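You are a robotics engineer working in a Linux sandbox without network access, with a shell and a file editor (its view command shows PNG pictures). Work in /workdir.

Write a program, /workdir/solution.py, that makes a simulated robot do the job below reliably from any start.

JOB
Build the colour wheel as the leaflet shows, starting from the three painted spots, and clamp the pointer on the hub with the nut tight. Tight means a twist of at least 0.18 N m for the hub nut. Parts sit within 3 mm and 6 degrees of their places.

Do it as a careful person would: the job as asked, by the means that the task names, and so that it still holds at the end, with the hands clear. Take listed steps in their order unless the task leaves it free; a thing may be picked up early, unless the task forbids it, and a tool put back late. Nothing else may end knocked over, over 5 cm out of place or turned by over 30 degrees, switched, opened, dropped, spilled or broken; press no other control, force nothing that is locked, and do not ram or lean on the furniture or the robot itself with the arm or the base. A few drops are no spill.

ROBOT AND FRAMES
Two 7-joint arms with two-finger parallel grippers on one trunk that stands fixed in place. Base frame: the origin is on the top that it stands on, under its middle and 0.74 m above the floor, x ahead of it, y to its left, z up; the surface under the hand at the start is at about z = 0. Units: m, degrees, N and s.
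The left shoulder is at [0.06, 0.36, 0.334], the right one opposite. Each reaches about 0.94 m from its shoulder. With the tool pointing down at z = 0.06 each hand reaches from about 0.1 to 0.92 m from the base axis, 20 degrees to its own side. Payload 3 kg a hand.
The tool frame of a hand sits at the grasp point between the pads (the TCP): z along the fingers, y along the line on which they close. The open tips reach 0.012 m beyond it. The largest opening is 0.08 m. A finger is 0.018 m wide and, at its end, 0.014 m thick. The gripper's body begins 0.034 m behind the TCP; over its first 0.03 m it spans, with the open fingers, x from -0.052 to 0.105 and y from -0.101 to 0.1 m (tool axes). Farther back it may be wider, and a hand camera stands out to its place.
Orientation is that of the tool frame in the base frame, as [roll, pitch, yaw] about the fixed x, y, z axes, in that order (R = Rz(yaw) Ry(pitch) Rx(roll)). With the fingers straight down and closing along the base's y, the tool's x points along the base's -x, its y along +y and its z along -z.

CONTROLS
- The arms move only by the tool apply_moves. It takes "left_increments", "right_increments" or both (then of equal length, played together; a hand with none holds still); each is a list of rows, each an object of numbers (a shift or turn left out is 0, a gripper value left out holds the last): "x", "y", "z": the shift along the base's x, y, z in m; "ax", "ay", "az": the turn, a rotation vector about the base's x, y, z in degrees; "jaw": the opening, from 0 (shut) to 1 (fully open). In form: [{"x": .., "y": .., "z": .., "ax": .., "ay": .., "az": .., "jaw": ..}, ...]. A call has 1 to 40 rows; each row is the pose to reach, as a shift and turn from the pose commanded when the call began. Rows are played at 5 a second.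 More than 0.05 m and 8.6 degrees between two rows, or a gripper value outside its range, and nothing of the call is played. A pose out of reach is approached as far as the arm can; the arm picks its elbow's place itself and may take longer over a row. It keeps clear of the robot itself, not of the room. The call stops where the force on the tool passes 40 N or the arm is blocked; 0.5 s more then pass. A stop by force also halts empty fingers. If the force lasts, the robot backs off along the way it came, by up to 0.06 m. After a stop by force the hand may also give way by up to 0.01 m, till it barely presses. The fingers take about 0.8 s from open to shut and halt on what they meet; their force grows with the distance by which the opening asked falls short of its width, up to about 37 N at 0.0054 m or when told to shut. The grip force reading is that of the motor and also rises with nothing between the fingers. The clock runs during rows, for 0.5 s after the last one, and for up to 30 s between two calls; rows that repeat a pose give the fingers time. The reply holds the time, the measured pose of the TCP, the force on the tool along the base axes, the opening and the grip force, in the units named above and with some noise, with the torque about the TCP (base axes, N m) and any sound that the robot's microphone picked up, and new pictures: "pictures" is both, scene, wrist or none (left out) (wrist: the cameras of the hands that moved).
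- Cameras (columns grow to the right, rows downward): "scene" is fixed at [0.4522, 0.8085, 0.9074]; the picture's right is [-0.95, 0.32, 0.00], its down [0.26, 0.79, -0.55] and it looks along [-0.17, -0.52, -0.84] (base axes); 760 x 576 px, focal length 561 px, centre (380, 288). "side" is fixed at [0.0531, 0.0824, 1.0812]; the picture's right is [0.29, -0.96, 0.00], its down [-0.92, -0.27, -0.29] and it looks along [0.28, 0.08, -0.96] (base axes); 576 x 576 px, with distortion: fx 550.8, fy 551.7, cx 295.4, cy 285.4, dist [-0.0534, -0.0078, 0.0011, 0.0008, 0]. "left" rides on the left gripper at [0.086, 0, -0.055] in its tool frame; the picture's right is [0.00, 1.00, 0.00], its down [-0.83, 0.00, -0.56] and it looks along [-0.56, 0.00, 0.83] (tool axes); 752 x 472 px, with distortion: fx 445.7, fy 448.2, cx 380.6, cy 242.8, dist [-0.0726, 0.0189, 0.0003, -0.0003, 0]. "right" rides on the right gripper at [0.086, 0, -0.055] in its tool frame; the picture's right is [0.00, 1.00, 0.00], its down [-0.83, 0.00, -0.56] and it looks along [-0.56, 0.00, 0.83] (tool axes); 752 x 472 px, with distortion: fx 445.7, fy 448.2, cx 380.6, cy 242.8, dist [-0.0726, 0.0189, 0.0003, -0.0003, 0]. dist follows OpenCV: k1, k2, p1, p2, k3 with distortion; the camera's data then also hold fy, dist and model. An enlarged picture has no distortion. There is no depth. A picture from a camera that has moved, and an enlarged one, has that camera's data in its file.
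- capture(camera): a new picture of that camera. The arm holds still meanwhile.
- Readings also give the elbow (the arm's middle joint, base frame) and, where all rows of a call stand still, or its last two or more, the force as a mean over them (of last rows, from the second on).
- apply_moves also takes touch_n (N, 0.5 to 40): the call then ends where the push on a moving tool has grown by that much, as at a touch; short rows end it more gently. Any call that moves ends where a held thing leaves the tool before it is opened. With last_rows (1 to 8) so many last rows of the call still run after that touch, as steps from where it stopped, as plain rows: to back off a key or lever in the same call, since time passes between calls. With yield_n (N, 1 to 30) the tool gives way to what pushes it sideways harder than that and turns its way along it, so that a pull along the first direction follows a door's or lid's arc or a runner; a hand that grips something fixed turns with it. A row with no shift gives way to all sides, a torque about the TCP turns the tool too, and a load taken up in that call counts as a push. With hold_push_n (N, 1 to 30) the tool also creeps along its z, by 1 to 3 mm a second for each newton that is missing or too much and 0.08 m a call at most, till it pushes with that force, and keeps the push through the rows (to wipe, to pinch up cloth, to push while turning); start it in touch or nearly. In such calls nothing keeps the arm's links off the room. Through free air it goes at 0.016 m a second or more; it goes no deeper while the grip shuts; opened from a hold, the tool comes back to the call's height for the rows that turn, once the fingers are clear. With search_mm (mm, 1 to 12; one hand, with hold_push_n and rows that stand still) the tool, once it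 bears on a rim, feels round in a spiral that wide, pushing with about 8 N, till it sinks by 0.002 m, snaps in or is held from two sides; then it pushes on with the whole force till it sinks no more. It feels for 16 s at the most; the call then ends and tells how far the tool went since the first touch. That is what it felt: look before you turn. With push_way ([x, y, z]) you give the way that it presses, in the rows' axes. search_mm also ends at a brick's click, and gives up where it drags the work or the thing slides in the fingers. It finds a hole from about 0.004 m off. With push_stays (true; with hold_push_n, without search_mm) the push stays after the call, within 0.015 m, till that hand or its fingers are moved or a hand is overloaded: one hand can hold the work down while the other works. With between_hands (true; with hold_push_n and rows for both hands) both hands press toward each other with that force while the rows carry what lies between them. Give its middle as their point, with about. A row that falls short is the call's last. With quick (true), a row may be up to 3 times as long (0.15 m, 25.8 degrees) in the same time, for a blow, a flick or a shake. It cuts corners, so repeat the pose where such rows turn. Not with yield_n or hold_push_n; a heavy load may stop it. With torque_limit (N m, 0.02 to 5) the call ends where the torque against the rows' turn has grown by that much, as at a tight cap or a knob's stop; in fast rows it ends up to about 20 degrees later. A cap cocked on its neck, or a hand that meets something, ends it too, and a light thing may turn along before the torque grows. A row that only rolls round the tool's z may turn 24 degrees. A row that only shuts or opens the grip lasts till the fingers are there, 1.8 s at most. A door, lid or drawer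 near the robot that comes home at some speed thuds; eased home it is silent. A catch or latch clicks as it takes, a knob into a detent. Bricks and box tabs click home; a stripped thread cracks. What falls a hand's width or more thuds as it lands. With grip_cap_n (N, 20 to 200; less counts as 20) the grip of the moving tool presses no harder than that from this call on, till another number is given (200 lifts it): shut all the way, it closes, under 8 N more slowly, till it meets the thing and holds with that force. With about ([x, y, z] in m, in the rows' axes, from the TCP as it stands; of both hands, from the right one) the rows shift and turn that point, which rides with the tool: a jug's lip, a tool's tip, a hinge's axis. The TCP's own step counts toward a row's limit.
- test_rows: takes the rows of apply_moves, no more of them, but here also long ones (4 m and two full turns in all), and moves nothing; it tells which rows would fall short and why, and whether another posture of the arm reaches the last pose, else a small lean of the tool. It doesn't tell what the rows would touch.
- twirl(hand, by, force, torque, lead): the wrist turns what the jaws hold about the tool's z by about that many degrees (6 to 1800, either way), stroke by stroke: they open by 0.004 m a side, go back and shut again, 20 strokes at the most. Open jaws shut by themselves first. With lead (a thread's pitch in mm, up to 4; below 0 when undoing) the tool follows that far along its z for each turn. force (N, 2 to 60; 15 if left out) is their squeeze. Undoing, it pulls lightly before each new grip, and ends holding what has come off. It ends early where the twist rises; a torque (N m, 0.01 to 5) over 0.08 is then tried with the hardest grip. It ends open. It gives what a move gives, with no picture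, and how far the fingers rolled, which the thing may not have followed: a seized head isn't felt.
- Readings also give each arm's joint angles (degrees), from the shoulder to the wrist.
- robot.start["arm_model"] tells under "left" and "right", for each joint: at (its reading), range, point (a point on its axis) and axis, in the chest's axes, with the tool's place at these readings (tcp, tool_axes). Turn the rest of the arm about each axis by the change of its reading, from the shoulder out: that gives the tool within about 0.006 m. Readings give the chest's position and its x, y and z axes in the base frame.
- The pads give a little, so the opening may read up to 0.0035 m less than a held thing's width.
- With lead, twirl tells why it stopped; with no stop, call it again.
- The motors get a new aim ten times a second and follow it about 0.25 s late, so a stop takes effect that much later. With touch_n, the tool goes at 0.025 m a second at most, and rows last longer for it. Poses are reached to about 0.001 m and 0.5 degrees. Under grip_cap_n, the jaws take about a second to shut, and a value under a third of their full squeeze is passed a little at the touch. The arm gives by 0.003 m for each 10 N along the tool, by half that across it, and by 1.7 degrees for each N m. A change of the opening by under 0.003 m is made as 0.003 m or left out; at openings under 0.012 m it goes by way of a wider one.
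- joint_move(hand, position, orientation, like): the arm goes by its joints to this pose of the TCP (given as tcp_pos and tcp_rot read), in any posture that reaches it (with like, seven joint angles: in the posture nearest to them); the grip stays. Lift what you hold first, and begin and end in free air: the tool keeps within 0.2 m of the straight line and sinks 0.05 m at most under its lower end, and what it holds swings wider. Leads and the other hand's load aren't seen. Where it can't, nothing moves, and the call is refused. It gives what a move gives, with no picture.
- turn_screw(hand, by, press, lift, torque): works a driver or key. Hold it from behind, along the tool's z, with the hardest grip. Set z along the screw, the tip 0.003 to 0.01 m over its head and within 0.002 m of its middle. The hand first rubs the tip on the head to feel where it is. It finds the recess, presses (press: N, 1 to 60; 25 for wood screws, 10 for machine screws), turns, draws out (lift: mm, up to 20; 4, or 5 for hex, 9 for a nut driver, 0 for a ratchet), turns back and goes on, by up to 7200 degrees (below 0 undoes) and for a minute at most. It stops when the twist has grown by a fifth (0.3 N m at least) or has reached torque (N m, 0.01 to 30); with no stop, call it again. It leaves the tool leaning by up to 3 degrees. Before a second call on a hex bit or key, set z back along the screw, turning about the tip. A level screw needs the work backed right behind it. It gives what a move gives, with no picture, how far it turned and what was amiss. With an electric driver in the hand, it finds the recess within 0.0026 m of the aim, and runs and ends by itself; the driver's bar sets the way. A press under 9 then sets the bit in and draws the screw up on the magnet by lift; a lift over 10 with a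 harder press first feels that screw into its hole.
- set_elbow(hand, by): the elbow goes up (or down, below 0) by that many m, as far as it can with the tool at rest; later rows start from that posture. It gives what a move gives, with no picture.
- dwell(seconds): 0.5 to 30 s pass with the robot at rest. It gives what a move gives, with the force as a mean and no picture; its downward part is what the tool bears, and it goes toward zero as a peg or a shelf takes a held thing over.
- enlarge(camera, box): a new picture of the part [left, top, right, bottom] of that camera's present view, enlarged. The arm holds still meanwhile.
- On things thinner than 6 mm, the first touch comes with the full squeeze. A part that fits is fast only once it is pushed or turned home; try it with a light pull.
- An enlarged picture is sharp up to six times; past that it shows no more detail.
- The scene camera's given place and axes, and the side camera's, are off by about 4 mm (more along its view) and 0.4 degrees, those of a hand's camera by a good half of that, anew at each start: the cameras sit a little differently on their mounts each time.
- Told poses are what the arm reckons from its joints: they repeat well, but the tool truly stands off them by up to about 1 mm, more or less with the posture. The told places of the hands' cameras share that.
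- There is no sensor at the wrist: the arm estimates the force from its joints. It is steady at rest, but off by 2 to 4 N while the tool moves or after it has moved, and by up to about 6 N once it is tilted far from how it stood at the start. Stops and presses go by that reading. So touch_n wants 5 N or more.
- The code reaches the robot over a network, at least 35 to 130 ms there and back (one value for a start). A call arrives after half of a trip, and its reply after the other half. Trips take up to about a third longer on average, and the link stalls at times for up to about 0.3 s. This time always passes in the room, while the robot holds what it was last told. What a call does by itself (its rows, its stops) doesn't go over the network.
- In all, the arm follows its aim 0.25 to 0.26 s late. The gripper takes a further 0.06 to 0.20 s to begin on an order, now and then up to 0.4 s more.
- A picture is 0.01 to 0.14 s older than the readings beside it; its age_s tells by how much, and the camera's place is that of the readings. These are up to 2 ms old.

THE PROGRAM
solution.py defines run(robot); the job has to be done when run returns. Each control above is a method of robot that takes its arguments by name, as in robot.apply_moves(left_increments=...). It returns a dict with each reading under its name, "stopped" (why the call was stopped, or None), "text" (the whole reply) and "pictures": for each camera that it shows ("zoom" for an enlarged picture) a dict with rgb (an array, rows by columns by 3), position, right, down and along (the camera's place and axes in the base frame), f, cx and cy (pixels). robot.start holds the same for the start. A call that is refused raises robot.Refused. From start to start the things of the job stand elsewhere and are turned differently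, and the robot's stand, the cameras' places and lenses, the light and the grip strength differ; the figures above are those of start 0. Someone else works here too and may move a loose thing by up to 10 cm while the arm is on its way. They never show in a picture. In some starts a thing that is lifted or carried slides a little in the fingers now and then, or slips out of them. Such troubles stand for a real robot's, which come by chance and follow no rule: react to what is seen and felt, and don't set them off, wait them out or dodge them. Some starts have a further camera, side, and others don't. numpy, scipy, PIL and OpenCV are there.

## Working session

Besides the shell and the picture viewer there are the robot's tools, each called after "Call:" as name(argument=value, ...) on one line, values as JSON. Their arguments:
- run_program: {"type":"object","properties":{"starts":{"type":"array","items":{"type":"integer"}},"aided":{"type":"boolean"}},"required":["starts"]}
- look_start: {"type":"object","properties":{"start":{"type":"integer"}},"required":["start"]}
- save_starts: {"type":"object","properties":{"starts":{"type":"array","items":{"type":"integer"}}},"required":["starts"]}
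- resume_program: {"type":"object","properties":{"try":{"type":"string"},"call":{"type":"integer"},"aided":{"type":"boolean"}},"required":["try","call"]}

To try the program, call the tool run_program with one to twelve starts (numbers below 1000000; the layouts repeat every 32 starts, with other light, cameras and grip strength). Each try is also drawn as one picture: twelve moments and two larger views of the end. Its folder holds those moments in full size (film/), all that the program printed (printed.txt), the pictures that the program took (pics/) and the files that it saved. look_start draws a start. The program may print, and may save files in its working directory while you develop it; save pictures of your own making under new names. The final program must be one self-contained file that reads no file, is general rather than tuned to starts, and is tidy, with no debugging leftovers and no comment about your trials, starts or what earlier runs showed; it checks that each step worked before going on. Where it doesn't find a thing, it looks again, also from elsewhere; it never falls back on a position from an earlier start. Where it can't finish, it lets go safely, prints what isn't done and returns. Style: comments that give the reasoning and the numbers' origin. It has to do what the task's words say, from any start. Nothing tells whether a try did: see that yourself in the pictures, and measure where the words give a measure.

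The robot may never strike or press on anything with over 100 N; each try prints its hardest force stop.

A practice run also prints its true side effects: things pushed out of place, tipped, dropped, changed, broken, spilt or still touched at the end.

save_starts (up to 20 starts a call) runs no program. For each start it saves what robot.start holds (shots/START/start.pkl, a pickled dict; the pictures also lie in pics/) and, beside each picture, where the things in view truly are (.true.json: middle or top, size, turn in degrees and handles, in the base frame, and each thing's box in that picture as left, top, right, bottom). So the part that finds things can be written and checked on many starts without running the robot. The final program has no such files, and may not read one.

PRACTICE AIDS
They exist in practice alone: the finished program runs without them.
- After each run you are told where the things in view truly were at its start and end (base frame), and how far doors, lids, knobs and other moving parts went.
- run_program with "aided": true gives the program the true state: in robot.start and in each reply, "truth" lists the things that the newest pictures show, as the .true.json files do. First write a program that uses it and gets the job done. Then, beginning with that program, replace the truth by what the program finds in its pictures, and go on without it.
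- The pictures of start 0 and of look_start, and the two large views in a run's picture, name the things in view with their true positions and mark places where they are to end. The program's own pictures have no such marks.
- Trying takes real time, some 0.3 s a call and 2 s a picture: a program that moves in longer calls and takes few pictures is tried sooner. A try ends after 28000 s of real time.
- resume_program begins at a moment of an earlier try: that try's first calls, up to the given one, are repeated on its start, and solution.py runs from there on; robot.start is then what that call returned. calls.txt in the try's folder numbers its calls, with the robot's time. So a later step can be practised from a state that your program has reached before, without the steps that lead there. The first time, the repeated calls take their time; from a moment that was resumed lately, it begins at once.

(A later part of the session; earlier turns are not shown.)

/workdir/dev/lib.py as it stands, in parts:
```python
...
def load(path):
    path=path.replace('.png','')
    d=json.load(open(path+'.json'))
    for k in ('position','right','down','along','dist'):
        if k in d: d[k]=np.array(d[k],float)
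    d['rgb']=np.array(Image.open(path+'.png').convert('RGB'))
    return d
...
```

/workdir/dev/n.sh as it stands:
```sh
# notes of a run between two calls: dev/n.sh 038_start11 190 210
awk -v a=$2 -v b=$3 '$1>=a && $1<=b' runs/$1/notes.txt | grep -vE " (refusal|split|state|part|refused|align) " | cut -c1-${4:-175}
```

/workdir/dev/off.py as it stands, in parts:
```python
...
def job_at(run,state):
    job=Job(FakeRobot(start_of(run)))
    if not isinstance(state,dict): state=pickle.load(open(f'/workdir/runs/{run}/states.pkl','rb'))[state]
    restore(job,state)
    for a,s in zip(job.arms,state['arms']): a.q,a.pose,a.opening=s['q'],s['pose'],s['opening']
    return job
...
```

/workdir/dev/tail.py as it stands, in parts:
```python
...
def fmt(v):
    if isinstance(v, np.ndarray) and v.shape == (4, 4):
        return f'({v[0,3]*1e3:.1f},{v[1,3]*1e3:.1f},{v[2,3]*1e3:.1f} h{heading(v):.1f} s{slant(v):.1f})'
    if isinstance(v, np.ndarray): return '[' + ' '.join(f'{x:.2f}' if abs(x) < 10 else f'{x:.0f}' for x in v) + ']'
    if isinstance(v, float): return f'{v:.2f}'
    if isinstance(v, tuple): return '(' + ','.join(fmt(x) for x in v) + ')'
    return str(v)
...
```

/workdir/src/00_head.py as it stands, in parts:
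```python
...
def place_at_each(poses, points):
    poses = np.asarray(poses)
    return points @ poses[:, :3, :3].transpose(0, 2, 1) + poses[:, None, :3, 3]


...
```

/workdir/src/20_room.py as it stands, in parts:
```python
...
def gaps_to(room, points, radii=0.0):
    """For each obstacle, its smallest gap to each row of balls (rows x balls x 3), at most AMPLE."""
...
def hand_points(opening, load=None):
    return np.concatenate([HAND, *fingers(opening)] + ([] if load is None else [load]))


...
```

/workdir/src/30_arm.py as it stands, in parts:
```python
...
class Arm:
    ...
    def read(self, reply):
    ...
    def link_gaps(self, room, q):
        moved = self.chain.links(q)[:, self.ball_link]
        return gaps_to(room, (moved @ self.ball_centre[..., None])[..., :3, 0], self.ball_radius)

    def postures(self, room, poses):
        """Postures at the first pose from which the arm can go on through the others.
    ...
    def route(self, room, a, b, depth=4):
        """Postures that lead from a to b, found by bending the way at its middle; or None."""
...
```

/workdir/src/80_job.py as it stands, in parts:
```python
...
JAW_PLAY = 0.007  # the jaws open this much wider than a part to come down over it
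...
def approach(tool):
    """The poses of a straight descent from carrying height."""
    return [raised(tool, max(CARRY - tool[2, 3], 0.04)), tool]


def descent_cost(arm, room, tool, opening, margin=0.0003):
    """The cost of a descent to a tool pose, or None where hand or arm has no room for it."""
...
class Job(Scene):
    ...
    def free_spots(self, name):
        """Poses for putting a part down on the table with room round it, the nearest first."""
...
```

```bash
cd /workdir && cat > dev/t30.py <<'E'
exec(open('dev/off.py').read())
import sys
for run in sys.argv[1:]:
    S=pickle.load(open(f'runs/{run}/states.pkl','rb')); print(run,sorted(S)[-4:])
    for n in sorted(S)[-2:]:
        job=job_at(run,n); arm=job.busy
        print(n,arm.side,arm.q,fmt(arm.pose),arm.load is not None,job.grip.firm)
        room=job.room(arm); name=job.handled
        hand=place_at_each([arm.pose],hand_points(arm.opening,arm.load))
        print(' gaps hand',gaps_to(room,hand)[:,0]*1e3); print(' links',arm.link_gaps(room,arm.q)[:,0]*1e3)
        seats=job.seats(name,arm,job.grip,job.disc,room); print(' seats',[c for c,_ in seats])
        for c,goal in seats:
            for cost,q in arm.postures(room,approach(job.disc@goal@job.grip.tool)):
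                t=time.time(); w=arm.route(room,arm.q,q); print('  ',cost,q,w and len(w),time.time()-t)
        poses=list(itertools.islice((p for p in job.free_spots(name) if descent_cost(arm,room,p@job.grip.tool,job.grip.width+JAW_PLAY) is not None),40))
        for p in poses[:40:4]:
            for cost,q in arm.postures(room,approach(p@job.grip.tool)):
                t=time.time(); w=arm.route(room,arm.q,q); print('  put',fmt(p),round(cost),q,w and len(w),round(time.time()-t,1))
E
python3 dev/t30.py 046_start20 046_start3
```

```text
046_start20 [131, 135, 142, 143]
142 left [  85.9   18.4  -23.7  143.8 -157.3  -28.9 -159.1] (146.7,105.3,85.3 h159.1 s8.5) True True
 gaps hand [30.   30.    6.39 30.   30.   30.   30.   30.   30.   30.   30.   30.   30.   30.   30.   30.   30.   30.   30.   30.   30.   30.   30.   30.   30.   30.   30.   30.   30.   30.   30.   30.   30.
 30.   30.   30.   30.   30.  ]
 links [30. 30. 30. 30. 30. 30. 30. 30. 30. 30. 30. 30. 30. 30. 30. 30. 30. 30. 30. 30. 30. 30. 30. 30. 30. 30. 30. 30. 30. 30. 30. 30. 30. 30. 30. 30. 30. 30.]
 seats [np.float64(84.3799199499041)]
   84.3799199499041 [-42.93   0.52  39.91 162.48 -16.43  31.11 -18.  ] None 0.8379883766174316
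   110.06142556119201 [ 68.35   1.09 -70.61 162.61 -13.6   30.75 -20.  ] None 0.8426070213317871
  put (265.8,0.0,17.8 h0.0 s0.0) 12 [ 63.42  13.81  -0.63 141.55 -10.71  38.52 -18.  ] None 0.8
  put (265.8,0.0,17.8 h0.0 s0.0) 73 [124.09  26.74 -56.7  140.7   25.33  41.41 -44.  ] None 0.8
  put (265.8,0.0,17.8 h0.0 s0.0) 81 [  2.77  26.97  57.09 139.07 -41.88  48.36   4.  ] None 0.8
  put (265.8,0.0,17.8 h180.0 s0.0) 30 [ 68.25   9.33  -0.05 154.8   70.98   5.83  88.  ] None 0.9
  put (265.8,0.0,17.8 h180.0 s0.0) 41 [  47.24   20.25   -0.62  134.56 -143.    -17.54  -78.  ] 1 0.0
  put (265.8,0.0,17.8 h180.0 s0.0) 80 [ -10.47   21.4    50.98  155.1   -69.28    4.88 -164.  ] 2 0.0
  put (265.8,40.0,17.8 h0.0 s0.0) 15 [ 56.69   9.77   3.17 148.19 -13.73  35.89 -18.  ] None 0.8
  put (265.8,40.0,17.8 h0.0 s0.0) 68 [119.53  17.89 -54.83 148.18  13.89  35.92 -38.  ] None 0.8
  put (265.8,40.0,17.8 h0.0 s0.0) 86 [ -5.54  22.73  61.5  145.83 -41.86  44.91   2.  ] None 0.8
  put (265.8,40.0,17.8 h180.0 s0.0) 33 [ 65.2    6.13   0.83 158.93  78.8    6.06  78.  ] None 0.9
  put (265.8,40.0,17.8 h180.0 s0.0) 39 [  39.79   16.52   -0.21  143.04 -132.32  -15.74  -96.  ] 1 0.0
  put (265.8,40.0,17.8 h180.0 s0.0) 90 [ -20.84   19.63   54.83  159.56  -74.99    3.27 -164.  ] 2 0.0
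  put (245.8,20.0,17.8 h0.0 s0.0) 14 [ 61.42  10.74   2.27 146.55 -11.75  36.81 -16.  ] None 0.8
  put (245.8,20.0,17.8 h0.0 s0.0) 67 [121.66  18.97 -53.44 146.36  15.84  37.39 -36.  ] None 0.8
  put (245.8,20.0,17.8 h0.0 s0.0) 82 [  0.7   22.97  59.31 144.34 -39.79  45.15   4.  ] None 0.8
  put (245.8,20.0,17.8 h180.0 s0.0) 36 [ 67.29   7.05   3.49 157.93  79.3    4.55  82.  ] None 0.9
  put (245.8,20.0,17.8 h180.0 s0.0) 40 [  45.15   16.75   -0.09  141.79 -134.93  -15.01  -88.  ] 1 0.0
  put (245.8,20.0,17.8 h180.0 s0.0) 81 [ -10.39   17.89   49.83  158.62  -75.19    1.69 -158.  ] 2 0.1
  put (245.8,40.0,17.8 h0.0 s0.0) 16 [ 68.02   8.68  -5.3  149.97 -10.48  35.21 -18.  ] None 0.8
  put (245.8,40.0,17.8 h0.0 s0.0) 75 [  4.76  16.02  54.28 148.48 -32.74  40.36  -2.  ] None 0.8
  put (245.8,40.0,17.8 h0.0 s0.0) 76 [129.6   19.92 -61.27 149.51  19.93  36.66 -40.  ] None 0.9
  put (245.8,40.0,17.8 h180.0 s0.0) 37 [  41.53   14.63   -0.84  147.11 -125.41  -14.19 -102.  ] 1 0.0
  put (245.8,40.0,17.8 h180.0 s0.0) 57 [ 87.8    5.75 -17.86 159.77  85.13   6.8   76.  ] None 0.9
  put (245.8,40.0,17.8 h180.0 s0.0) 101 [ -24.39   21.64   59.52  159.85  -84.5     5.87 -154.  ] 2 0.1
  put (225.8,-20.0,17.8 h0.0 s0.0) 11 [ 68.    14.05   0.45 141.05  -8.82  39.23 -14.  ] None 0.8
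  put (225.8,-20.0,17.8 h0.0 s0.0) 74 [129.6   27.21 -56.77 139.98  27.22  42.93 -40.  ] None 0.9
  put (225.8,-20.0,17.8 h0.0 s0.0) 83 [  5.89  29.46  59.52 138.39 -42.8   49.95  10.  ] None 0.8
  put (225.8,-20.0,17.8 h180.0 s0.0) 33 [ 78.44   9.76  -2.56 154.56  74.54   4.17  92.  ] None 0.9
  put (225.8,-20.0,17.8 h180.0 s0.0) 42 [  54.67   19.47   -0.46  135.03 -145.76  -15.88  -68.  ] 2 0.0
  put (225.8,-20.0,17.8 h180.0 s0.0) 68 [  17.1    13.96   33.33  158.65  -50.92   -2.81 -170.  ] 2 0.1
143 left [  89.5   13.1  -26.2  144.  -162.6  -33.  -152.8] (146.7,104.8,118.1 h159.2 s8.4) True False
 gaps hand [30.   30.   27.49 30.   30.   30.   30.   30.   30.   30.   30.   30.   30.   30.   30.   30.   30.   30.   30.   30.   30.   30.   30.   30.   30.   30.   30.   30.   30.   30.   30.   30.   30.
 30.   30.   30.   30.   30.  ]
 links [30. 30. 30. 30. 30. 30. 30. 30. 30. 30. 30. 30. 30. 30. 30. 30. 30. 30. 30. 30. 30. 30. 30. 30. 30. 30. 30. 30. 30. 30. 30. 30. 30. 30. 30. 30. 30. 30.]
 seats [np.float64(84.75147282317475)]
   84.75147282317475 [-42.93   0.52  39.91 162.48 -16.43  31.11 -18.  ] 1 0.021947383880615234
   110.13806232781423 [ 68.35   1.09 -70.61 162.61 -13.6   30.75 -20.  ] None 0.48353028297424316
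  put (265.8,0.0,17.8 h0.0 s0.0) 12 [ 63.42  13.81  -0.63 141.55 -10.71  38.52 -18.  ] None 0.7
  put (265.8,0.0,17.8 h0.0 s0.0) 73 [124.09  26.74 -56.7  140.7   25.33  41.41 -44.  ] None 0.6
  put (265.8,0.0,17.8 h0.0 s0.0) 81 [  2.77  26.97  57.09 139.07 -41.88  48.36   4.  ] None 0.9
  put (265.8,0.0,17.8 h180.0 s0.0) 30 [ 68.25   9.33  -0.05 154.8   70.98   5.83  88.  ] None 0.6
  put (265.8,0.0,17.8 h180.0 s0.0) 42 [  47.24   20.25   -0.62  134.56 -143.    -17.54  -78.  ] 1 0.0
  put (265.8,0.0,17.8 h180.0 s0.0) 81 [ -10.47   21.4    50.98  155.1   -69.28    4.88 -164.  ] 2 0.0
  put (265.8,40.0,17.8 h0.0 s0.0) 16 [ 56.69   9.77   3.17 148.19 -13.73  35.89 -18.  ] None 0.9
  put (265.8,40.0,17.8 h0.0 s0.0) 68 [119.53  17.89 -54.83 148.18  13.89  35.92 -38.  ] None 0.6
  put (265.8,40.0,17.8 h0.0 s0.0) 86 [ -5.54  22.73  61.5  145.83 -41.86  44.91   2.  ] None 0.9
  put (265.8,40.0,17.8 h180.0 s0.0) 33 [ 65.2    6.13   0.83 158.93  78.8    6.06  78.  ] None 0.6
  put (265.8,40.0,17.8 h180.0 s0.0) 39 [  39.79   16.52   -0.21  143.04 -132.32  -15.74  -96.  ] 1 0.0
  put (265.8,40.0,17.8 h180.0 s0.0) 90 [ -20.84   19.63   54.83  159.56  -74.99    3.27 -164.  ] 2 0.1
  put (245.8,20.0,17.8 h0.0 s0.0) 14 [ 61.42  10.74   2.27 146.55 -11.75  36.81 -16.  ] None 0.8
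  put (245.8,20.0,17.8 h0.0 s0.0) 67 [121.66  18.97 -53.44 146.36  15.84  37.39 -36.  ] None 0.6
  put (245.8,20.0,17.8 h0.0 s0.0) 83 [  0.7   22.97  59.31 144.34 -39.79  45.15   4.  ] None 0.9
  put (245.8,20.0,17.8 h180.0 s0.0) 36 [ 67.29   7.05   3.49 157.93  79.3    4.55  82.  ] None 0.6
  put (245.8,20.0,17.8 h180.0 s0.0) 40 [  45.15   16.75   -0.09  141.79 -134.93  -15.01  -88.  ] 1 0.0
  put (245.8,20.0,17.8 h180.0 s0.0) 81 [ -10.39   17.89   49.83  158.62  -75.19    1.69 -158.  ] 2 0.1
  put (245.8,40.0,17.8 h0.0 s0.0) 17 [ 68.02   8.68  -5.3  149.97 -10.48  35.21 -18.  ] None 0.8
  put (245.8,40.0,17.8 h0.0 s0.0) 76 [  4.76  16.02  54.28 148.48 -32.74  40.36  -2.  ] None 0.8
  put (245.8,40.0,17.8 h0.0 s0.0) 77 [129.6   19.92 -61.27 149.51  19.93  36.66 -40.  ] None 0.6
  put (245.8,40.0,17.8 h180.0 s0.0) 38 [  41.53   14.63   -0.84  147.11 -125.41  -14.19 -102.  ] 1 0.0
  put (245.8,40.0,17.8 h180.0 s0.0) 58 [ 87.8    5.75 -17.86 159.77  85.13   6.8   76.  ] None 0.5
  put (245.8,40.0,17.8 h180.0 s0.0) 101 [ -24.39   21.64   59.52  159.85  -84.5     5.87 -154.  ] 2 0.0
  put (225.8,-20.0,17.8 h0.0 s0.0) 12 [ 68.    14.05   0.45 141.05  -8.82  39.23 -14.  ] None 0.7
  put (225.8,-20.0,17.8 h0.0 s0.0) 74 [129.6   27.21 -56.77 139.98  27.22  42.93 -40.  ] None 0.5
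  put (225.8,-20.0,17.8 h0.0 s0.0) 84 [  5.89  29.46  59.52 138.39 -42.8   49.95  10.  ] None 0.8
  put (225.8,-20.0,17.8 h180.0 s0.0) 34 [ 78.44   9.76  -2.56 154.56  74.54   4.17  92.  ] None 0.5
  put (225.8,-20.0,17.8 h180.0 s0.0) 42 [  54.67   19.47   -0.46  135.03 -145.76  -15.88  -68.  ] 1 0.0
  put (225.8,-20.0,17.8 h180.0 s0.0) 68 [  17.1    13.96   33.33  158.65  -50.92   -2.81 -170.  ] 2 0.1
046_start3 [334, 343, 351, 352]
351 right [  89.8   19.5  -33.1  140.5 -154.2  -25.1 -126. ] (201.6,-78.0,85.6 h160.6 s0.1) True True
 gaps hand [30.  30.  26.8 30.  30.  30.  30.  30.  30.  30.  30.  30.  30.  30.  30.  30.  30.  30.  30.  30.  30.  30.  30.  30.  30.  30.  30.  30.  30.  30.  30.  30.  30.  30.  30.  30.  30.  30. ]
 links [30. 30. 30. 30. 30. 30. 30. 30. 30. 30. 30. 30. 30. 30. 30. 30. 30. 30. 30. 30. 30. 30. 30. 30. 30. 30. 30. 30. 30. 30. 30. 30. 30. 30. 30. 30. 30. 30.]
 seats [np.float64(9.463866288293868)]
   9.463866288293868 [ 66.5   30.84  -0.58 114.95   0.09  34.27 -24.  ] None 0.5560994148254395
   88.56914888761517 [ 10.9   54.62  59.99 110.41 -60.63  54.46  12.  ] None 0.5925700664520264
  put (411.6,0.0,17.0 h0.0 s0.0) 73 [  -7.32   30.16   48.91  133.68  -43.63   33.28 -194.  ] None 0.6
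  put (411.6,0.0,17.0 h0.0 s0.0) 74 [100.62  31.43 -50.8  133.43  45.79  34.31 104.  ] None 0.5
  put (411.6,0.0,17.0 h180.0 s0.0) 10 [ 45.06  18.85   0.56 136.52  -0.44  24.63 -44.  ] 1 0.0
  put (411.6,0.0,17.0 h180.0 s0.0) 79 [106.09  35.85 -56.28 132.62  52.31  37.98 -80.  ] None 0.6
  put (411.6,0.0,17.0 h180.0 s0.0) 85 [-15.59  36.66  57.15 132.48 -53.39  38.68  -8.  ] None 0.5
  put (431.6,0.0,17.0 h0.0 s0.0) 70 [ 95.68  31.88 -48.21 130.87  43.71  34.73 104.  ] None 0.5
  put (431.6,0.0,17.0 h0.0 s0.0) 76 [ -10.04   33.6    50.76  130.53  -46.59   36.16 -194.  ] None 0.6
  put (431.6,0.0,17.0 h180.0 s0.0) 9 [ 44.29  20.44  -0.18 133.7    0.14  25.85 -46.  ] 1 0.0
  put (431.6,0.0,17.0 h180.0 s0.0) 84 [106.69  41.54 -59.63 129.23  57.27  42.86 -84.  ] None 0.5
  put (431.6,0.0,17.0 h180.0 s0.0) 88 [-18.24  41.22  59.35 129.27 -56.9   42.59  -8.  ] None 0.5
  put (431.6,-20.0,17.0 h0.0 s0.0) 68 [ 92.75  28.68 -46.32 133.92  40.8   32.08 104.  ] None 0.6
  put (431.6,-20.0,17.0 h0.0 s0.0) 79 [ -15.     33.38   53.32  132.97  -48.76   35.93 -194.  ] None 0.6
  put (431.6,-20.0,17.0 h180.0 s0.0) 10 [ 43.38  18.9   -0.84 136.43   0.65  24.67 -48.  ] 1 0.0
  put (431.6,-20.0,17.0 h180.0 s0.0) 80 [103.89  36.93 -57.34 132.36  53.66  38.9  -84.  ] None 0.6
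  put (431.6,-20.0,17.0 h180.0 s0.0) 83 [-17.72  35.72  56.07 132.56 -52.08  37.89 -12.  ] None 0.5
  put (411.6,-40.0,17.0 h0.0 s0.0) 69 [ 95.03  25.03 -47.56 139.48  40.03  29.04 104.  ] None 0.6
  put (411.6,-40.0,17.0 h0.0 s0.0) 80 [ -17.93   29.67   54.57  138.5   -48.19   32.76 -194.  ] None 0.6
  put (411.6,-40.0,17.0 h180.0 s0.0) 10 [ 42.99  15.78  -0.62 141.91   0.44  22.31 -48.  ] 1 0.0
  put (411.6,-40.0,17.0 h180.0 s0.0) 77 [103.39  30.33 -55.37 138.37  49.19  33.3  -82.  ] None 0.6
  put (411.6,-40.0,17.0 h180.0 s0.0) 81 [-17.93  29.68  54.57 138.49 -48.2   32.77 -14.  ] None 0.5
  put (431.6,-40.0,17.0 h0.0 s0.0) 65 [ 89.64  25.73 -44.52 136.83  37.94  29.68 104.  ] None 0.5
  put (431.6,-40.0,17.0 h0.0 s0.0) 83 [ -20.19   33.45   56.01  135.26  -51.13   35.94 -194.  ] None 0.6
  put (431.6,-40.0,17.0 h180.0 s0.0) 11 [ 42.26  17.43  -1.38 139.03   1.04  23.55 -50.  ] 1 0.0
  put (431.6,-40.0,17.0 h180.0 s0.0) 81 [103.63  35.29 -57.97 134.95  53.6   37.48 -86.  ] None 0.6
  put (431.6,-40.0,17.0 h180.0 s0.0) 83 [-20.19  33.45  56.01 135.25 -51.13  35.95 -14.  ] None 0.5
352 right [ 100.4   14.8  -42.8  140.2 -159.7  -30.4 -119.8] (201.7,-77.4,125.0 h160.7 s0.1) True False
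 gaps hand [30. 30. 30. 30. 30. 30. 30. 30. 30. 30. 30. 30. 30. 30. 30. 30. 30. 30. 30. 30. 30. 30. 30. 30. 30. 30. 30. 30. 30. 30. 30. 30. 30. 30. 30. 30. 30. 30.]
 links [30. 30. 30. 30. 30. 30. 30. 30. 30. 30. 30. 30. 30. 30. 30. 30. 30. 30. 30. 30. 30. 30. 30. 30. 30. 30. 30. 30. 30. 30. 30. 30. 30. 30. 30. 30. 30. 30.]
 seats [np.float64(10.261548810761813)]
   10.261548810761813 [ 66.5   30.84  -0.58 114.95   0.09  34.27 -24.  ] None 0.4633791446685791
   89.77555015175501 [ 10.9   54.62  59.99 110.41 -60.63  54.46  12.  ] None 0.46614861488342285
  put (411.6,0.0,17.0 h0.0 s0.0) 74 [100.62  31.43 -50.8  133.43  45.79  34.31 104.  ] None 0.5
  put (411.6,0.0,17.0 h0.0 s0.0) 74 [  -7.32   30.16   48.91  133.68  -43.63   33.28 -194.  ] None 0.5
  put (411.6,0.0,17.0 h180.0 s0.0) 11 [ 45.06  18.85   0.56 136.52  -0.44  24.63 -44.  ] None 0.5
  put (411.6,0.0,17.0 h180.0 s0.0) 79 [106.09  35.85 -56.28 132.62  52.31  37.98 -80.  ] None 0.5
  put (411.6,0.0,17.0 h180.0 s0.0) 86 [-15.59  36.66  57.15 132.48 -53.39  38.68  -8.  ] None 0.5
  put (431.6,0.0,17.0 h0.0 s0.0) 71 [ 95.68  31.88 -48.21 130.87  43.71  34.73 104.  ] None 0.5
  put (431.6,0.0,17.0 h0.0 s0.0) 77 [ -10.04   33.6    50.76  130.53  -46.59   36.16 -194.  ] None 0.5
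  put (431.6,0.0,17.0 h180.0 s0.0) 10 [ 44.29  20.44  -0.18 133.7    0.14  25.85 -46.  ] None 0.5
  put (431.6,0.0,17.0 h180.0 s0.0) 84 [106.69  41.54 -59.63 129.23  57.27  42.86 -84.  ] None 0.5
  put (431.6,0.0,17.0 h180.0 s0.0) 89 [-18.24  41.22  59.35 129.27 -56.9   42.59  -8.  ] 3 0.1
  put (431.6,-20.0,17.0 h0.0 s0.0) 68 [ 92.75  28.68 -46.32 133.92  40.8   32.08 104.  ] None 0.5
  put (431.6,-20.0,17.0 h0.0 s0.0) 80 [ -15.     33.38   53.32  132.97  -48.76   35.93 -194.  ] None 0.5
  put (431.6,-20.0,17.0 h180.0 s0.0) 11 [ 43.38  18.9   -0.84 136.43   0.65  24.67 -48.  ] None 0.4
  put (431.6,-20.0,17.0 h180.0 s0.0) 81 [103.89  36.93 -57.34 132.36  53.66  38.9  -84.  ] None 0.5
  put (431.6,-20.0,17.0 h180.0 s0.0) 85 [-17.72  35.72  56.07 132.56 -52.08  37.89 -12.  ] 3 0.1
  put (411.6,-40.0,17.0 h0.0 s0.0) 69 [ 95.03  25.03 -47.56 139.48  40.03  29.04 104.  ] None 0.4
  put (411.6,-40.0,17.0 h0.0 s0.0) 82 [ -17.93   29.67   54.57  138.5   -48.19   32.76 -194.  ] None 0.5
  put (411.6,-40.0,17.0 h180.0 s0.0) 11 [ 42.99  15.78  -0.62 141.91   0.44  22.31 -48.  ] None 0.5
  put (411.6,-40.0,17.0 h180.0 s0.0) 77 [103.39  30.33 -55.37 138.37  49.19  33.3  -82.  ] None 0.4
  put (411.6,-40.0,17.0 h180.0 s0.0) 82 [-17.93  29.68  54.57 138.49 -48.2   32.77 -14.  ] 2 0.3
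  put (431.6,-40.0,17.0 h0.0 s0.0) 65 [ 89.64  25.73 -44.52 136.83  37.94  29.68 104.  ] None 0.4
  put (431.6,-40.0,17.0 h0.0 s0.0) 84 [ -20.19   33.45   56.01  135.26  -51.13   35.94 -194.  ] None 0.5
  put (431.6,-40.0,17.0 h180.0 s0.0) 12 [ 42.26  17.43  -1.38 139.03   1.04  23.55 -50.  ] None 0.5
  put (431.6,-40.0,17.0 h180.0 s0.0) 81 [103.63  35.29 -57.97 134.95  53.6   37.48 -86.  ] None 0.5
  put (431.6,-40.0,17.0 h180.0 s0.0) 84 [-20.19  33.45  56.01 135.25 -51.13  35.95 -14.  ] 2 0.1
```

```bash
cd /workdir && cat runs/046_start*/notes.txt | grep " refusal " | sed -E 's/^[0-9]+ [0-9]+s c[0-9]+ //; s/ q=.*//; s/[0-9.]+/N/g' | sort | uniq -c | sort -rn | cut -c1-420; grep -c " refused " runs/046_start*/notes.txt; sh dev/n.sh 046_start29 400 520 200 | grep -v " disc " | head -70
```

```text
    480 refusal why=it found no way there; nothing moved
runs/046_start1/notes.txt:0
runs/046_start11/notes.txt:0
runs/046_start19/notes.txt:0
runs/046_start2/notes.txt:0
runs/046_start20/notes.txt:0
runs/046_start24/notes.txt:0
runs/046_start27/notes.txt:0
runs/046_start29/notes.txt:0
runs/046_start3/notes.txt:0
runs/046_start31/notes.txt:0
runs/046_start6/notes.txt:0
runs/046_start8/notes.txt:0
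401 685s c94 check name=mint q=1.00 pose=(377.6,238.5,26.2 h59.6 s0.3) lift=0.04 d=[0.05 0.24 -0.02 -0.03 0.17 -0.05] close=True TRUE err [0.61 0.50 -0.30] yaw -0.4 tilt 0
403 690s c94 check name=blue q=1.00 pose=(301.7,291.8,26.2 h119.8 s0.2) lift=-0.04 d=[0.16 0.45 -0.06 -0.00 0.03 -0.00] close=False TRUE err [0.72 -0.18 -0.27] yaw -0.2 tilt 0
403 690s c94 check name=yellow q=1.00 pose=(462.6,198.6,26.2 h-0.4 s0.1) lift=0.02 d=[0.14 -0.16 0.02 0.00 -0.01 -0.24] close=False TRUE err [0.55 -0.40 -0.34] yaw -0.4 tilt 0
403 690s c94 check name=red q=1.00 pose=(301.5,106.9,26.5 h-120.0 s0.1) lift=-0.06 d=[-0.15 -0.30 -0.08 -0.00 0.03 0.19] close=False TRUE err [0.46 -0.13 0.03] yaw 0.0 tilt 0
403 690s c94 check name=orange q=1.00 pose=(408.8,106.4,26.5 h-60.5 s0.1) lift=0.07 d=[0.00 0.22 0.07 0.00 -0.01 -0.33] close=False TRUE err [-0.17 -0.63 -0.03] yaw -0.5 tilt 0
403 690s c94 check name=violet q=0.98 pose=(248.0,199.3,26.3 h179.6 s0.1) lift=-0.25 d=[0.47 0.13 -0.26 -0.00 0.03 -0.25] close=False TRUE err [-0.05 -0.73 -0.20] yaw -0.4 tilt 0
403 690s c94 check name=green q=1.00 pose=(409.1,291.4,26.1 h59.9 s0.1) lift=0.03 d=[-0.24 -0.02 0.02 -0.01 -0.01 0.05] close=False
403 690s c94 check name=yellow-orange q=1.00 pose=(448.2,145.4,26.3 h-30.0 s0.1) lift=0.02 d=[0.16 0.20 0.02 -0.00 -0.01 0.18] close=False TRUE err [0.16 -0.60 -0.22] yaw 0.0 tilt 0
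403 690s c94 check name=red-orange q=1.00 pose=(354.8,92.1,26.6 h-89.9 s0.1) lift=0.04 d=[-0.04 -0.31 0.04 0.00 0.01 0.24] close=False TRUE err [0.79 0.13 0.07] yaw 0.1 tilt 0
403 690s c94 check name=red-violet q=1.00 pose=(262.7,145.3,26.4 h-150.2 s0.1) lift=-0.20 d=[0.20 0.49 -0.20 -0.01 0.01 -0.05] close=False TRUE err [0.66 -0.66 -0.09] yaw -0.2 tilt 0
403 690s c94 check name=blue-violet q=0.98 pose=(263.3,253.0,26.1 h149.7 s0.1) lift=-0.29 d=[-0.23 -0.30 -0.31 0.00 0.06 -0.18] close=False TRUE err [0.26 -0.00 -0.38] yaw -0.3 tilt 0
403 690s c94 check name=blue-green q=1.00 pose=(356.1,306.2,26.2 h89.9 s0.2) lift=0.00 d=[0.11 -0.34 -0.00 -0.00 0.01 0.07] close=False
403 690s c94 check name=yellow-green q=1.00 pose=(447.8,252.1,26.0 h29.4 s0.2) lift=-0.10 d=[-0.46 0.06 -0.11 -0.00 0.02 -0.42] close=False
403 690s c94 check name=primrose q=1.00 pose=(400.1,198.5,26.3 h-0.2 s0.1) lift=0.09 d=[0.16 -0.41 0.09 -0.00 -0.01 -0.07] close=False TRUE err [0.08 -0.46 -0.15] yaw -0.2 tilt 0
403 690s c94 check name=peach q=1.00 pose=(377.8,160.7,26.4 h-60.1 s0.1) lift=-0.01 d=[-0.07 0.35 -0.01 -0.00 0.01 0.08] close=False TRUE err [-0.18 -0.28 -0.14] yaw -0.1 tilt 0
403 690s c94 check name=rose q=1.00 pose=(333.2,160.6,26.4 h-119.9 s0.1) lift=-0.05 d=[-0.05 0.17 -0.05 -0.00 0.01 0.32] close=False TRUE err [0.21 -0.43 -0.10] yaw 0.1 tilt 0
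403 690s c94 check name=lilac q=1.00 pose=(310.8,198.8,26.3 h179.8 s0.1) lift=-0.12 d=[0.11 0.40 -0.12 -0.00 0.01 -0.01] close=False TRUE err [0.80 -0.18 -0.19] yaw -0.2 tilt 0
403 690s c94 check name=sky q=1.00 pose=(333.8,238.1,26.3 h120.0 s0.1) lift=-0.04 d=[0.15 -0.62 -0.04 0.00 0.01 0.14] close=False TRUE err [0.74 -0.87 -0.22] yaw -0.0 tilt 0
403 690s c94 check name=mint q=1.00 pose=(377.4,237.8,26.3 h59.6 s0.1) lift=0.02 d=[0.02 0.44 0.02 0.00 -0.00 -0.27] close=False TRUE err [0.41 -0.20 -0.24] yaw -0.4 tilt 0
403 690s c95 plan name=pointer arm=left cost=150.00 firm=False
406 694s c95 fits q=[0.99] upturned=False
406 694s c95 pick name=pointer q=0.99 pose=(475.7,480.1,20.6 h89.9 s0.0)
408 698s c95 down off=[0.62 0.24 0.49 0.07 0.00 0.16] q=[-19 23 0.10 142 28 20 43]
409 698s c95 shut d=-1.90 force=[2.80 0.80 2.20]
410 700s c95 stopped why=stopped in row 2 (left hand): the held thing left the tool; the commanded pose is now the measured one
416 720s c105 drag name=pointer arm=left shift=[25 25 0.00] tool=(474.2,427.1,36.3 h174.0 s20.1)
420 726s c105 stopped why=stopped in row 7 (left hand): the force on the tool changed by as much as was asked; the commanded pose now lies on the row's line, as far along as the tool got
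420 726s c105 pressed left=-0.80 force=[1.70 -1.50 2.30]
422 729s c105 dragged off=[-0.15 0.53 -2.90] force=[-0.50 -0.30 3.20] q=[-23 27 -2.00 149 -46 -18 15]
429 750s c117 plan name=pointer arm=left cost=60.00 firm=True
432 755s c118 fits q=[0.96] upturned=False
432 755s c118 pick name=pointer q=0.96 pose=(497.8,494.1,17.8 h90.0 s33.5)
434 768s c125 drag name=pointer arm=left shift=[13 32 0.00] tool=(496.3,444.4,33.8 h174.0 s20.1)
438 773s c125 stopped why=stopped in row 7 (left hand): the force on the tool changed by as much as was asked; the commanded pose now lies on the row's line, as far along as the tool got
438 773s c125 pressed left=-2.69 force=[2.20 -0.40 3.60]
440 776s c126 dragged off=[3.08 0.56 -4.99] force=[1.90 -1.40 1.20] q=[-33 30 7.10 147 -36 -16 2.30]
443 781s c131 plan name=pointer arm=left cost=45.00 firm=True
446 790s c131 fits q=[1.00] upturned=False
446 790s c131 pick name=pointer q=1.00 pose=(498.3,501.7,18.1 h93.0 s25.1)
448 801s c137 drag name=pointer arm=left shift=[13 32 0.00] tool=(496.9,452.0,34.0 h174.0 s20.1)
452 807s c138 pressed left=-2.35 force=[1.00 -1.60 12]
452 807s c138 SETBACK why=the finger did not come down on the pointer
459 824s c149 plan name=pointer arm=left cost=45.00 firm=True
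463 834s c150 fits q=[0.81] upturned=False
463 834s c150 SETBACK why=the pointer is not where it was
470 850s c158 plan name=pointer arm=left cost=45.00 firm=True
474 858s c159 fits q=[0.91] upturned=False
474 858s c159 pick name=pointer q=0.91 pose=(496.3,504.4,18.6 h93.2 s3.9)
476 861s c159 down off=[0.08 0.49 -1.66 0.06 -0.11 -0.30] q=[-20 24 1.40 140 36 20 -140]
477 862s c159 shut d=-18.70 force=[2.90 -1.30 25]
478 864s c159 SETBACK why=the fingers did not close on the pointer
510 981s c215 topple patch=(297.4,-238.9,27.4 h-167.5 s0.0) start=(289.9,-204.7,35.4 h-167.5 s0.0) end=(301.7,-258.4,35.4 h-167.5 s0.0)
514 990s c215 SETBACK why=the pointer is not to be found
```

```bash
cd /workdir && cat dev/t7.py; python3 - <<'E'
import pickle
L=pickle.load(open('/workdir/runs/046_start29/log.pkl','rb'))
print([e['tag'] for e in L if 400<int(e['tag'])<520])
E
python3 dev/t7.py 046_start29 406,413,418,425,432,446,463,474,483 0.7
```

```text
exec(open('/workdir/dev/off.py').read())
run=sys.argv[1]; tags=sys.argv[2].split(',')
L=log_of(run); ims=[]
for e in L:
    if e['tag'] in tags:
        im=cv2.imdecode(e['pic']['png'],1).copy(); cv2.putText(im,e['tag'],(5,25),0,0.9,(255,0,255),2); ims.append(im)
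        for t in e['truth'] or []:
            if len(sys.argv)>4 and t['name'].startswith(sys.argv[4]): print(e['tag'],t['name'],np.array(t['centre'])*1e3,t['yaw'],t['tilt'])
montage('dev/o.png',ims,2 if len(ims)<5 else 3,float(sys.argv[3]))
['401', '403', '406', '413', '415', '418', '425', '427', '429', '432', '436', '443', '446', '450', '455', '457', '459', '463', '466', '468', '470', '474', '482', '484', '486', '488', '490', '492', '495', '498', '500', '503', '506', '509', '517', '519']
```

```bash
cd /workdir && python3 dev/t7.py 046_start29 406,413,415,418,425,432,446,463,474,482,484,486 0.75
```

```text
(no output)
```

View /workdir/dev/o.png

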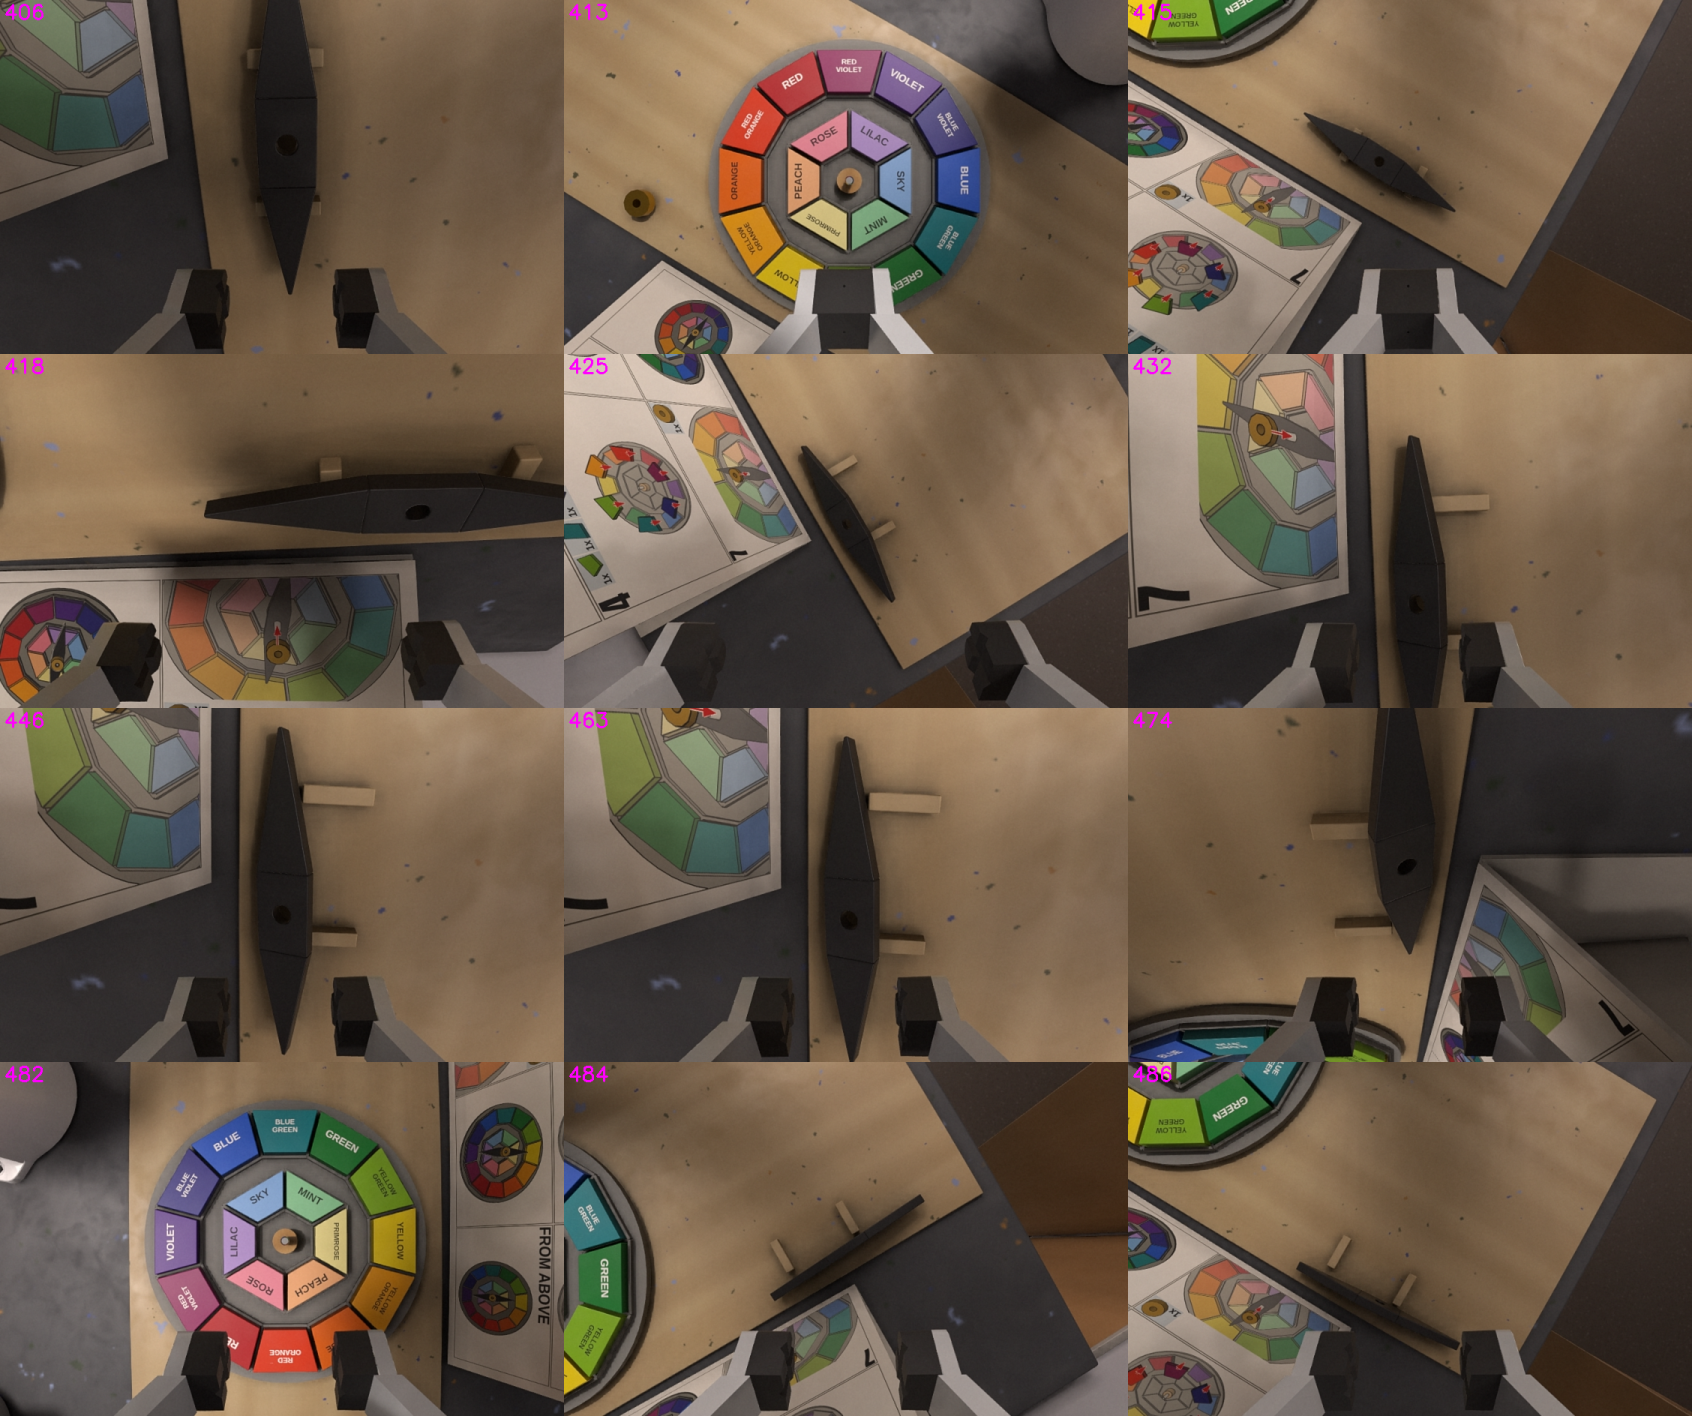

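```bash
cd /workdir && for f in runs/0{3[6-9],4[0-6]}_start*/notes.txt; do grep -E " (plan name=pointer|drag name=pointer|put name=pointer)" $f | awk -v f=$f '{printf "%s %s %s %s %s | ", $1,$4,$6,$7,$8} END {if (NR) print " <- " f}' ; done | grep -vE "^[0-9]+ plan arm=[a-z]+ cost=0.00 firm=True \|  <-" | cut -c1-330
```

```text
40 plan arm=left cost=30.00 firm=True |  <- runs/036_start20/notes.txt
38 plan arm=left cost=30.00 firm=True |  <- runs/036_start8/notes.txt
381 plan arm=left cost=30.00 firm=True |  <- runs/037_start15/notes.txt
415 plan arm=left cost=30.00 firm=True |  <- runs/037_start17/notes.txt
366 plan arm=left cost=30.00 firm=True |  <- runs/037_start27/notes.txt
435 plan arm=left cost=30.00 firm=True |  <- runs/037_start5/notes.txt
415 plan arm=left cost=30.00 firm=True |  <- runs/038_start12/notes.txt
463 plan arm=left cost=30.00 firm=True |  <- runs/038_start23/notes.txt
393 plan arm=left cost=30.00 firm=True | 407 plan arm=left cost=30.00 firm=True |  <- runs/039_start16/notes.txt
402 plan arm=left cost=0.00 firm=True | 443 put pose=(408.9,0.0,12.2 h0.0 s0.0) | 446 drag arm=left shift=[35 0.00 | 462 plan arm=right cost=0.00 firm=True |  <- runs/039_start19/notes.txt
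395 plan arm=left cost=30.00 firm=True |  <- runs/039_start25/notes.txt
483 plan arm=left cost=30.00 firm=True |  <- runs/039_start26/notes.txt
372 drag arm=left shift=[25 25 | 386 plan arm=left cost=45.00 firm=True | 398 plan arm=left cost=45.00 firm=True | 412 plan arm=left cost=60.00 firm=True | 424 plan arm=left cost=60.00 firm=True | 438 plan arm=left cost=45.00 firm=True | 450 plan arm=left cost=45.00 firm=True | 464 plan arm=left cost=60.00 firm=True | 476 plan a
387 plan arm=left cost=30.00 firm=True |  <- runs/039_start30/notes.txt
490 plan arm=left cost=30.00 firm=True |  <- runs/039_start31/notes.txt
400 plan arm=left cost=24.00 firm=True |  <- runs/040_start13/notes.txt
392 plan arm=left cost=141.00 firm=False | 404 plan arm=left cost=132.00 firm=False | 419 put pose=(394.7,-60.0,12.2 h0.0 s0.0) | 421 plan arm=right cost=0.00 firm=True |  <- runs/040_start29/notes.txt
502 plan arm=left cost=0.00 firm=True | 515 plan arm=right cost=0.00 firm=True |  <- runs/040_start34/notes.txt
388 plan arm=left cost=156.00 firm=False | 402 plan arm=left cost=132.00 firm=False | 416 put pose=(394.2,-60.0,12.8 h0.0 s0.0) | 418 plan arm=right cost=0.00 firm=True |  <- runs/040_start61/notes.txt
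37 plan arm=left cost=141.00 firm=False | 52 plan arm=left cost=150.00 firm=False | 66 plan arm=left cost=174.00 firm=False | 80 plan arm=left cost=132.00 firm=False | 94 plan arm=left cost=144.00 firm=False | 108 plan arm=left cost=126.00 firm=False | 122 plan arm=left cost=141.00 firm=False | 125 plan arm=left cost=150.00 firm
36 plan arm=left cost=141.00 firm=False | 51 plan arm=left cost=150.00 firm=False | 54 plan arm=left cost=174.00 firm=False | 68 plan arm=left cost=132.00 firm=False | 82 plan arm=left cost=144.00 firm=False | 96 plan arm=left cost=126.00 firm=False | 110 plan arm=left cost=141.00 firm=False | 124 plan arm=left cost=150.00 firm=
37 plan arm=left cost=141.00 firm=False | 52 plan arm=left cost=150.00 firm=False | 66 plan arm=left cost=174.00 firm=False | 80 plan arm=left cost=132.00 firm=False | 94 plan arm=left cost=144.00 firm=False | 108 plan arm=left cost=126.00 firm=False | 122 plan arm=left cost=141.00 firm=False | 125 plan arm=left cost=150.00 firm
433 plan arm=left cost=0.00 firm=True | 448 plan arm=right cost=0.00 firm=True | 471 plan arm=right cost=0.00 firm=True |  <- runs/042_start13/notes.txt
502 plan arm=left cost=150.00 firm=False | 514 plan arm=left cost=84.00 firm=True |  <- runs/042_start29/notes.txt
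466 plan arm=left cost=24.00 firm=True | 484 plan arm=left cost=30.00 firm=True | 499 plan arm=left cost=0.00 firm=True | 502 plan arm=left cost=30.00 firm=True |  <- runs/042_start31/notes.txt
399 plan arm=left cost=0.00 firm=True | 416 plan arm=left cost=0.00 firm=True | 431 plan arm=left cost=24.00 firm=True | 471 put pose=(399.6,0.0,12.4 h0.0 s0.0) | 473 plan arm=right cost=0.00 firm=True | 488 plan arm=right cost=0.00 firm=True | 494 drag arm=left shift=[35 0.00 | 496 plan arm=right cost=0.00 firm=True |  <- runs/
275 plan arm=left cost=60.00 firm=True | 279 plan arm=left cost=132.00 firm=False | 293 put pose=(434.9,-320.0,12.7 h45.0 s0.0) | 295 plan arm=right cost=0.00 firm=True |  <- runs/045_start29/notes.txt
399 plan arm=left cost=24.00 firm=True |  <- runs/046_start11/notes.txt
366 plan arm=left cost=24.00 firm=True |  <- runs/046_start27/notes.txt
403 plan arm=left cost=150.00 firm=False | 416 drag arm=left shift=[25 25 | 429 plan arm=left cost=60.00 firm=True | 434 drag arm=left shift=[13 32 | 443 plan arm=left cost=45.00 firm=True | 448 drag arm=left shift=[13 32 | 459 plan arm=left cost=45.00 firm=True | 470 plan arm=left cost=45.00 firm=True |  <- runs/046_start29/not
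```

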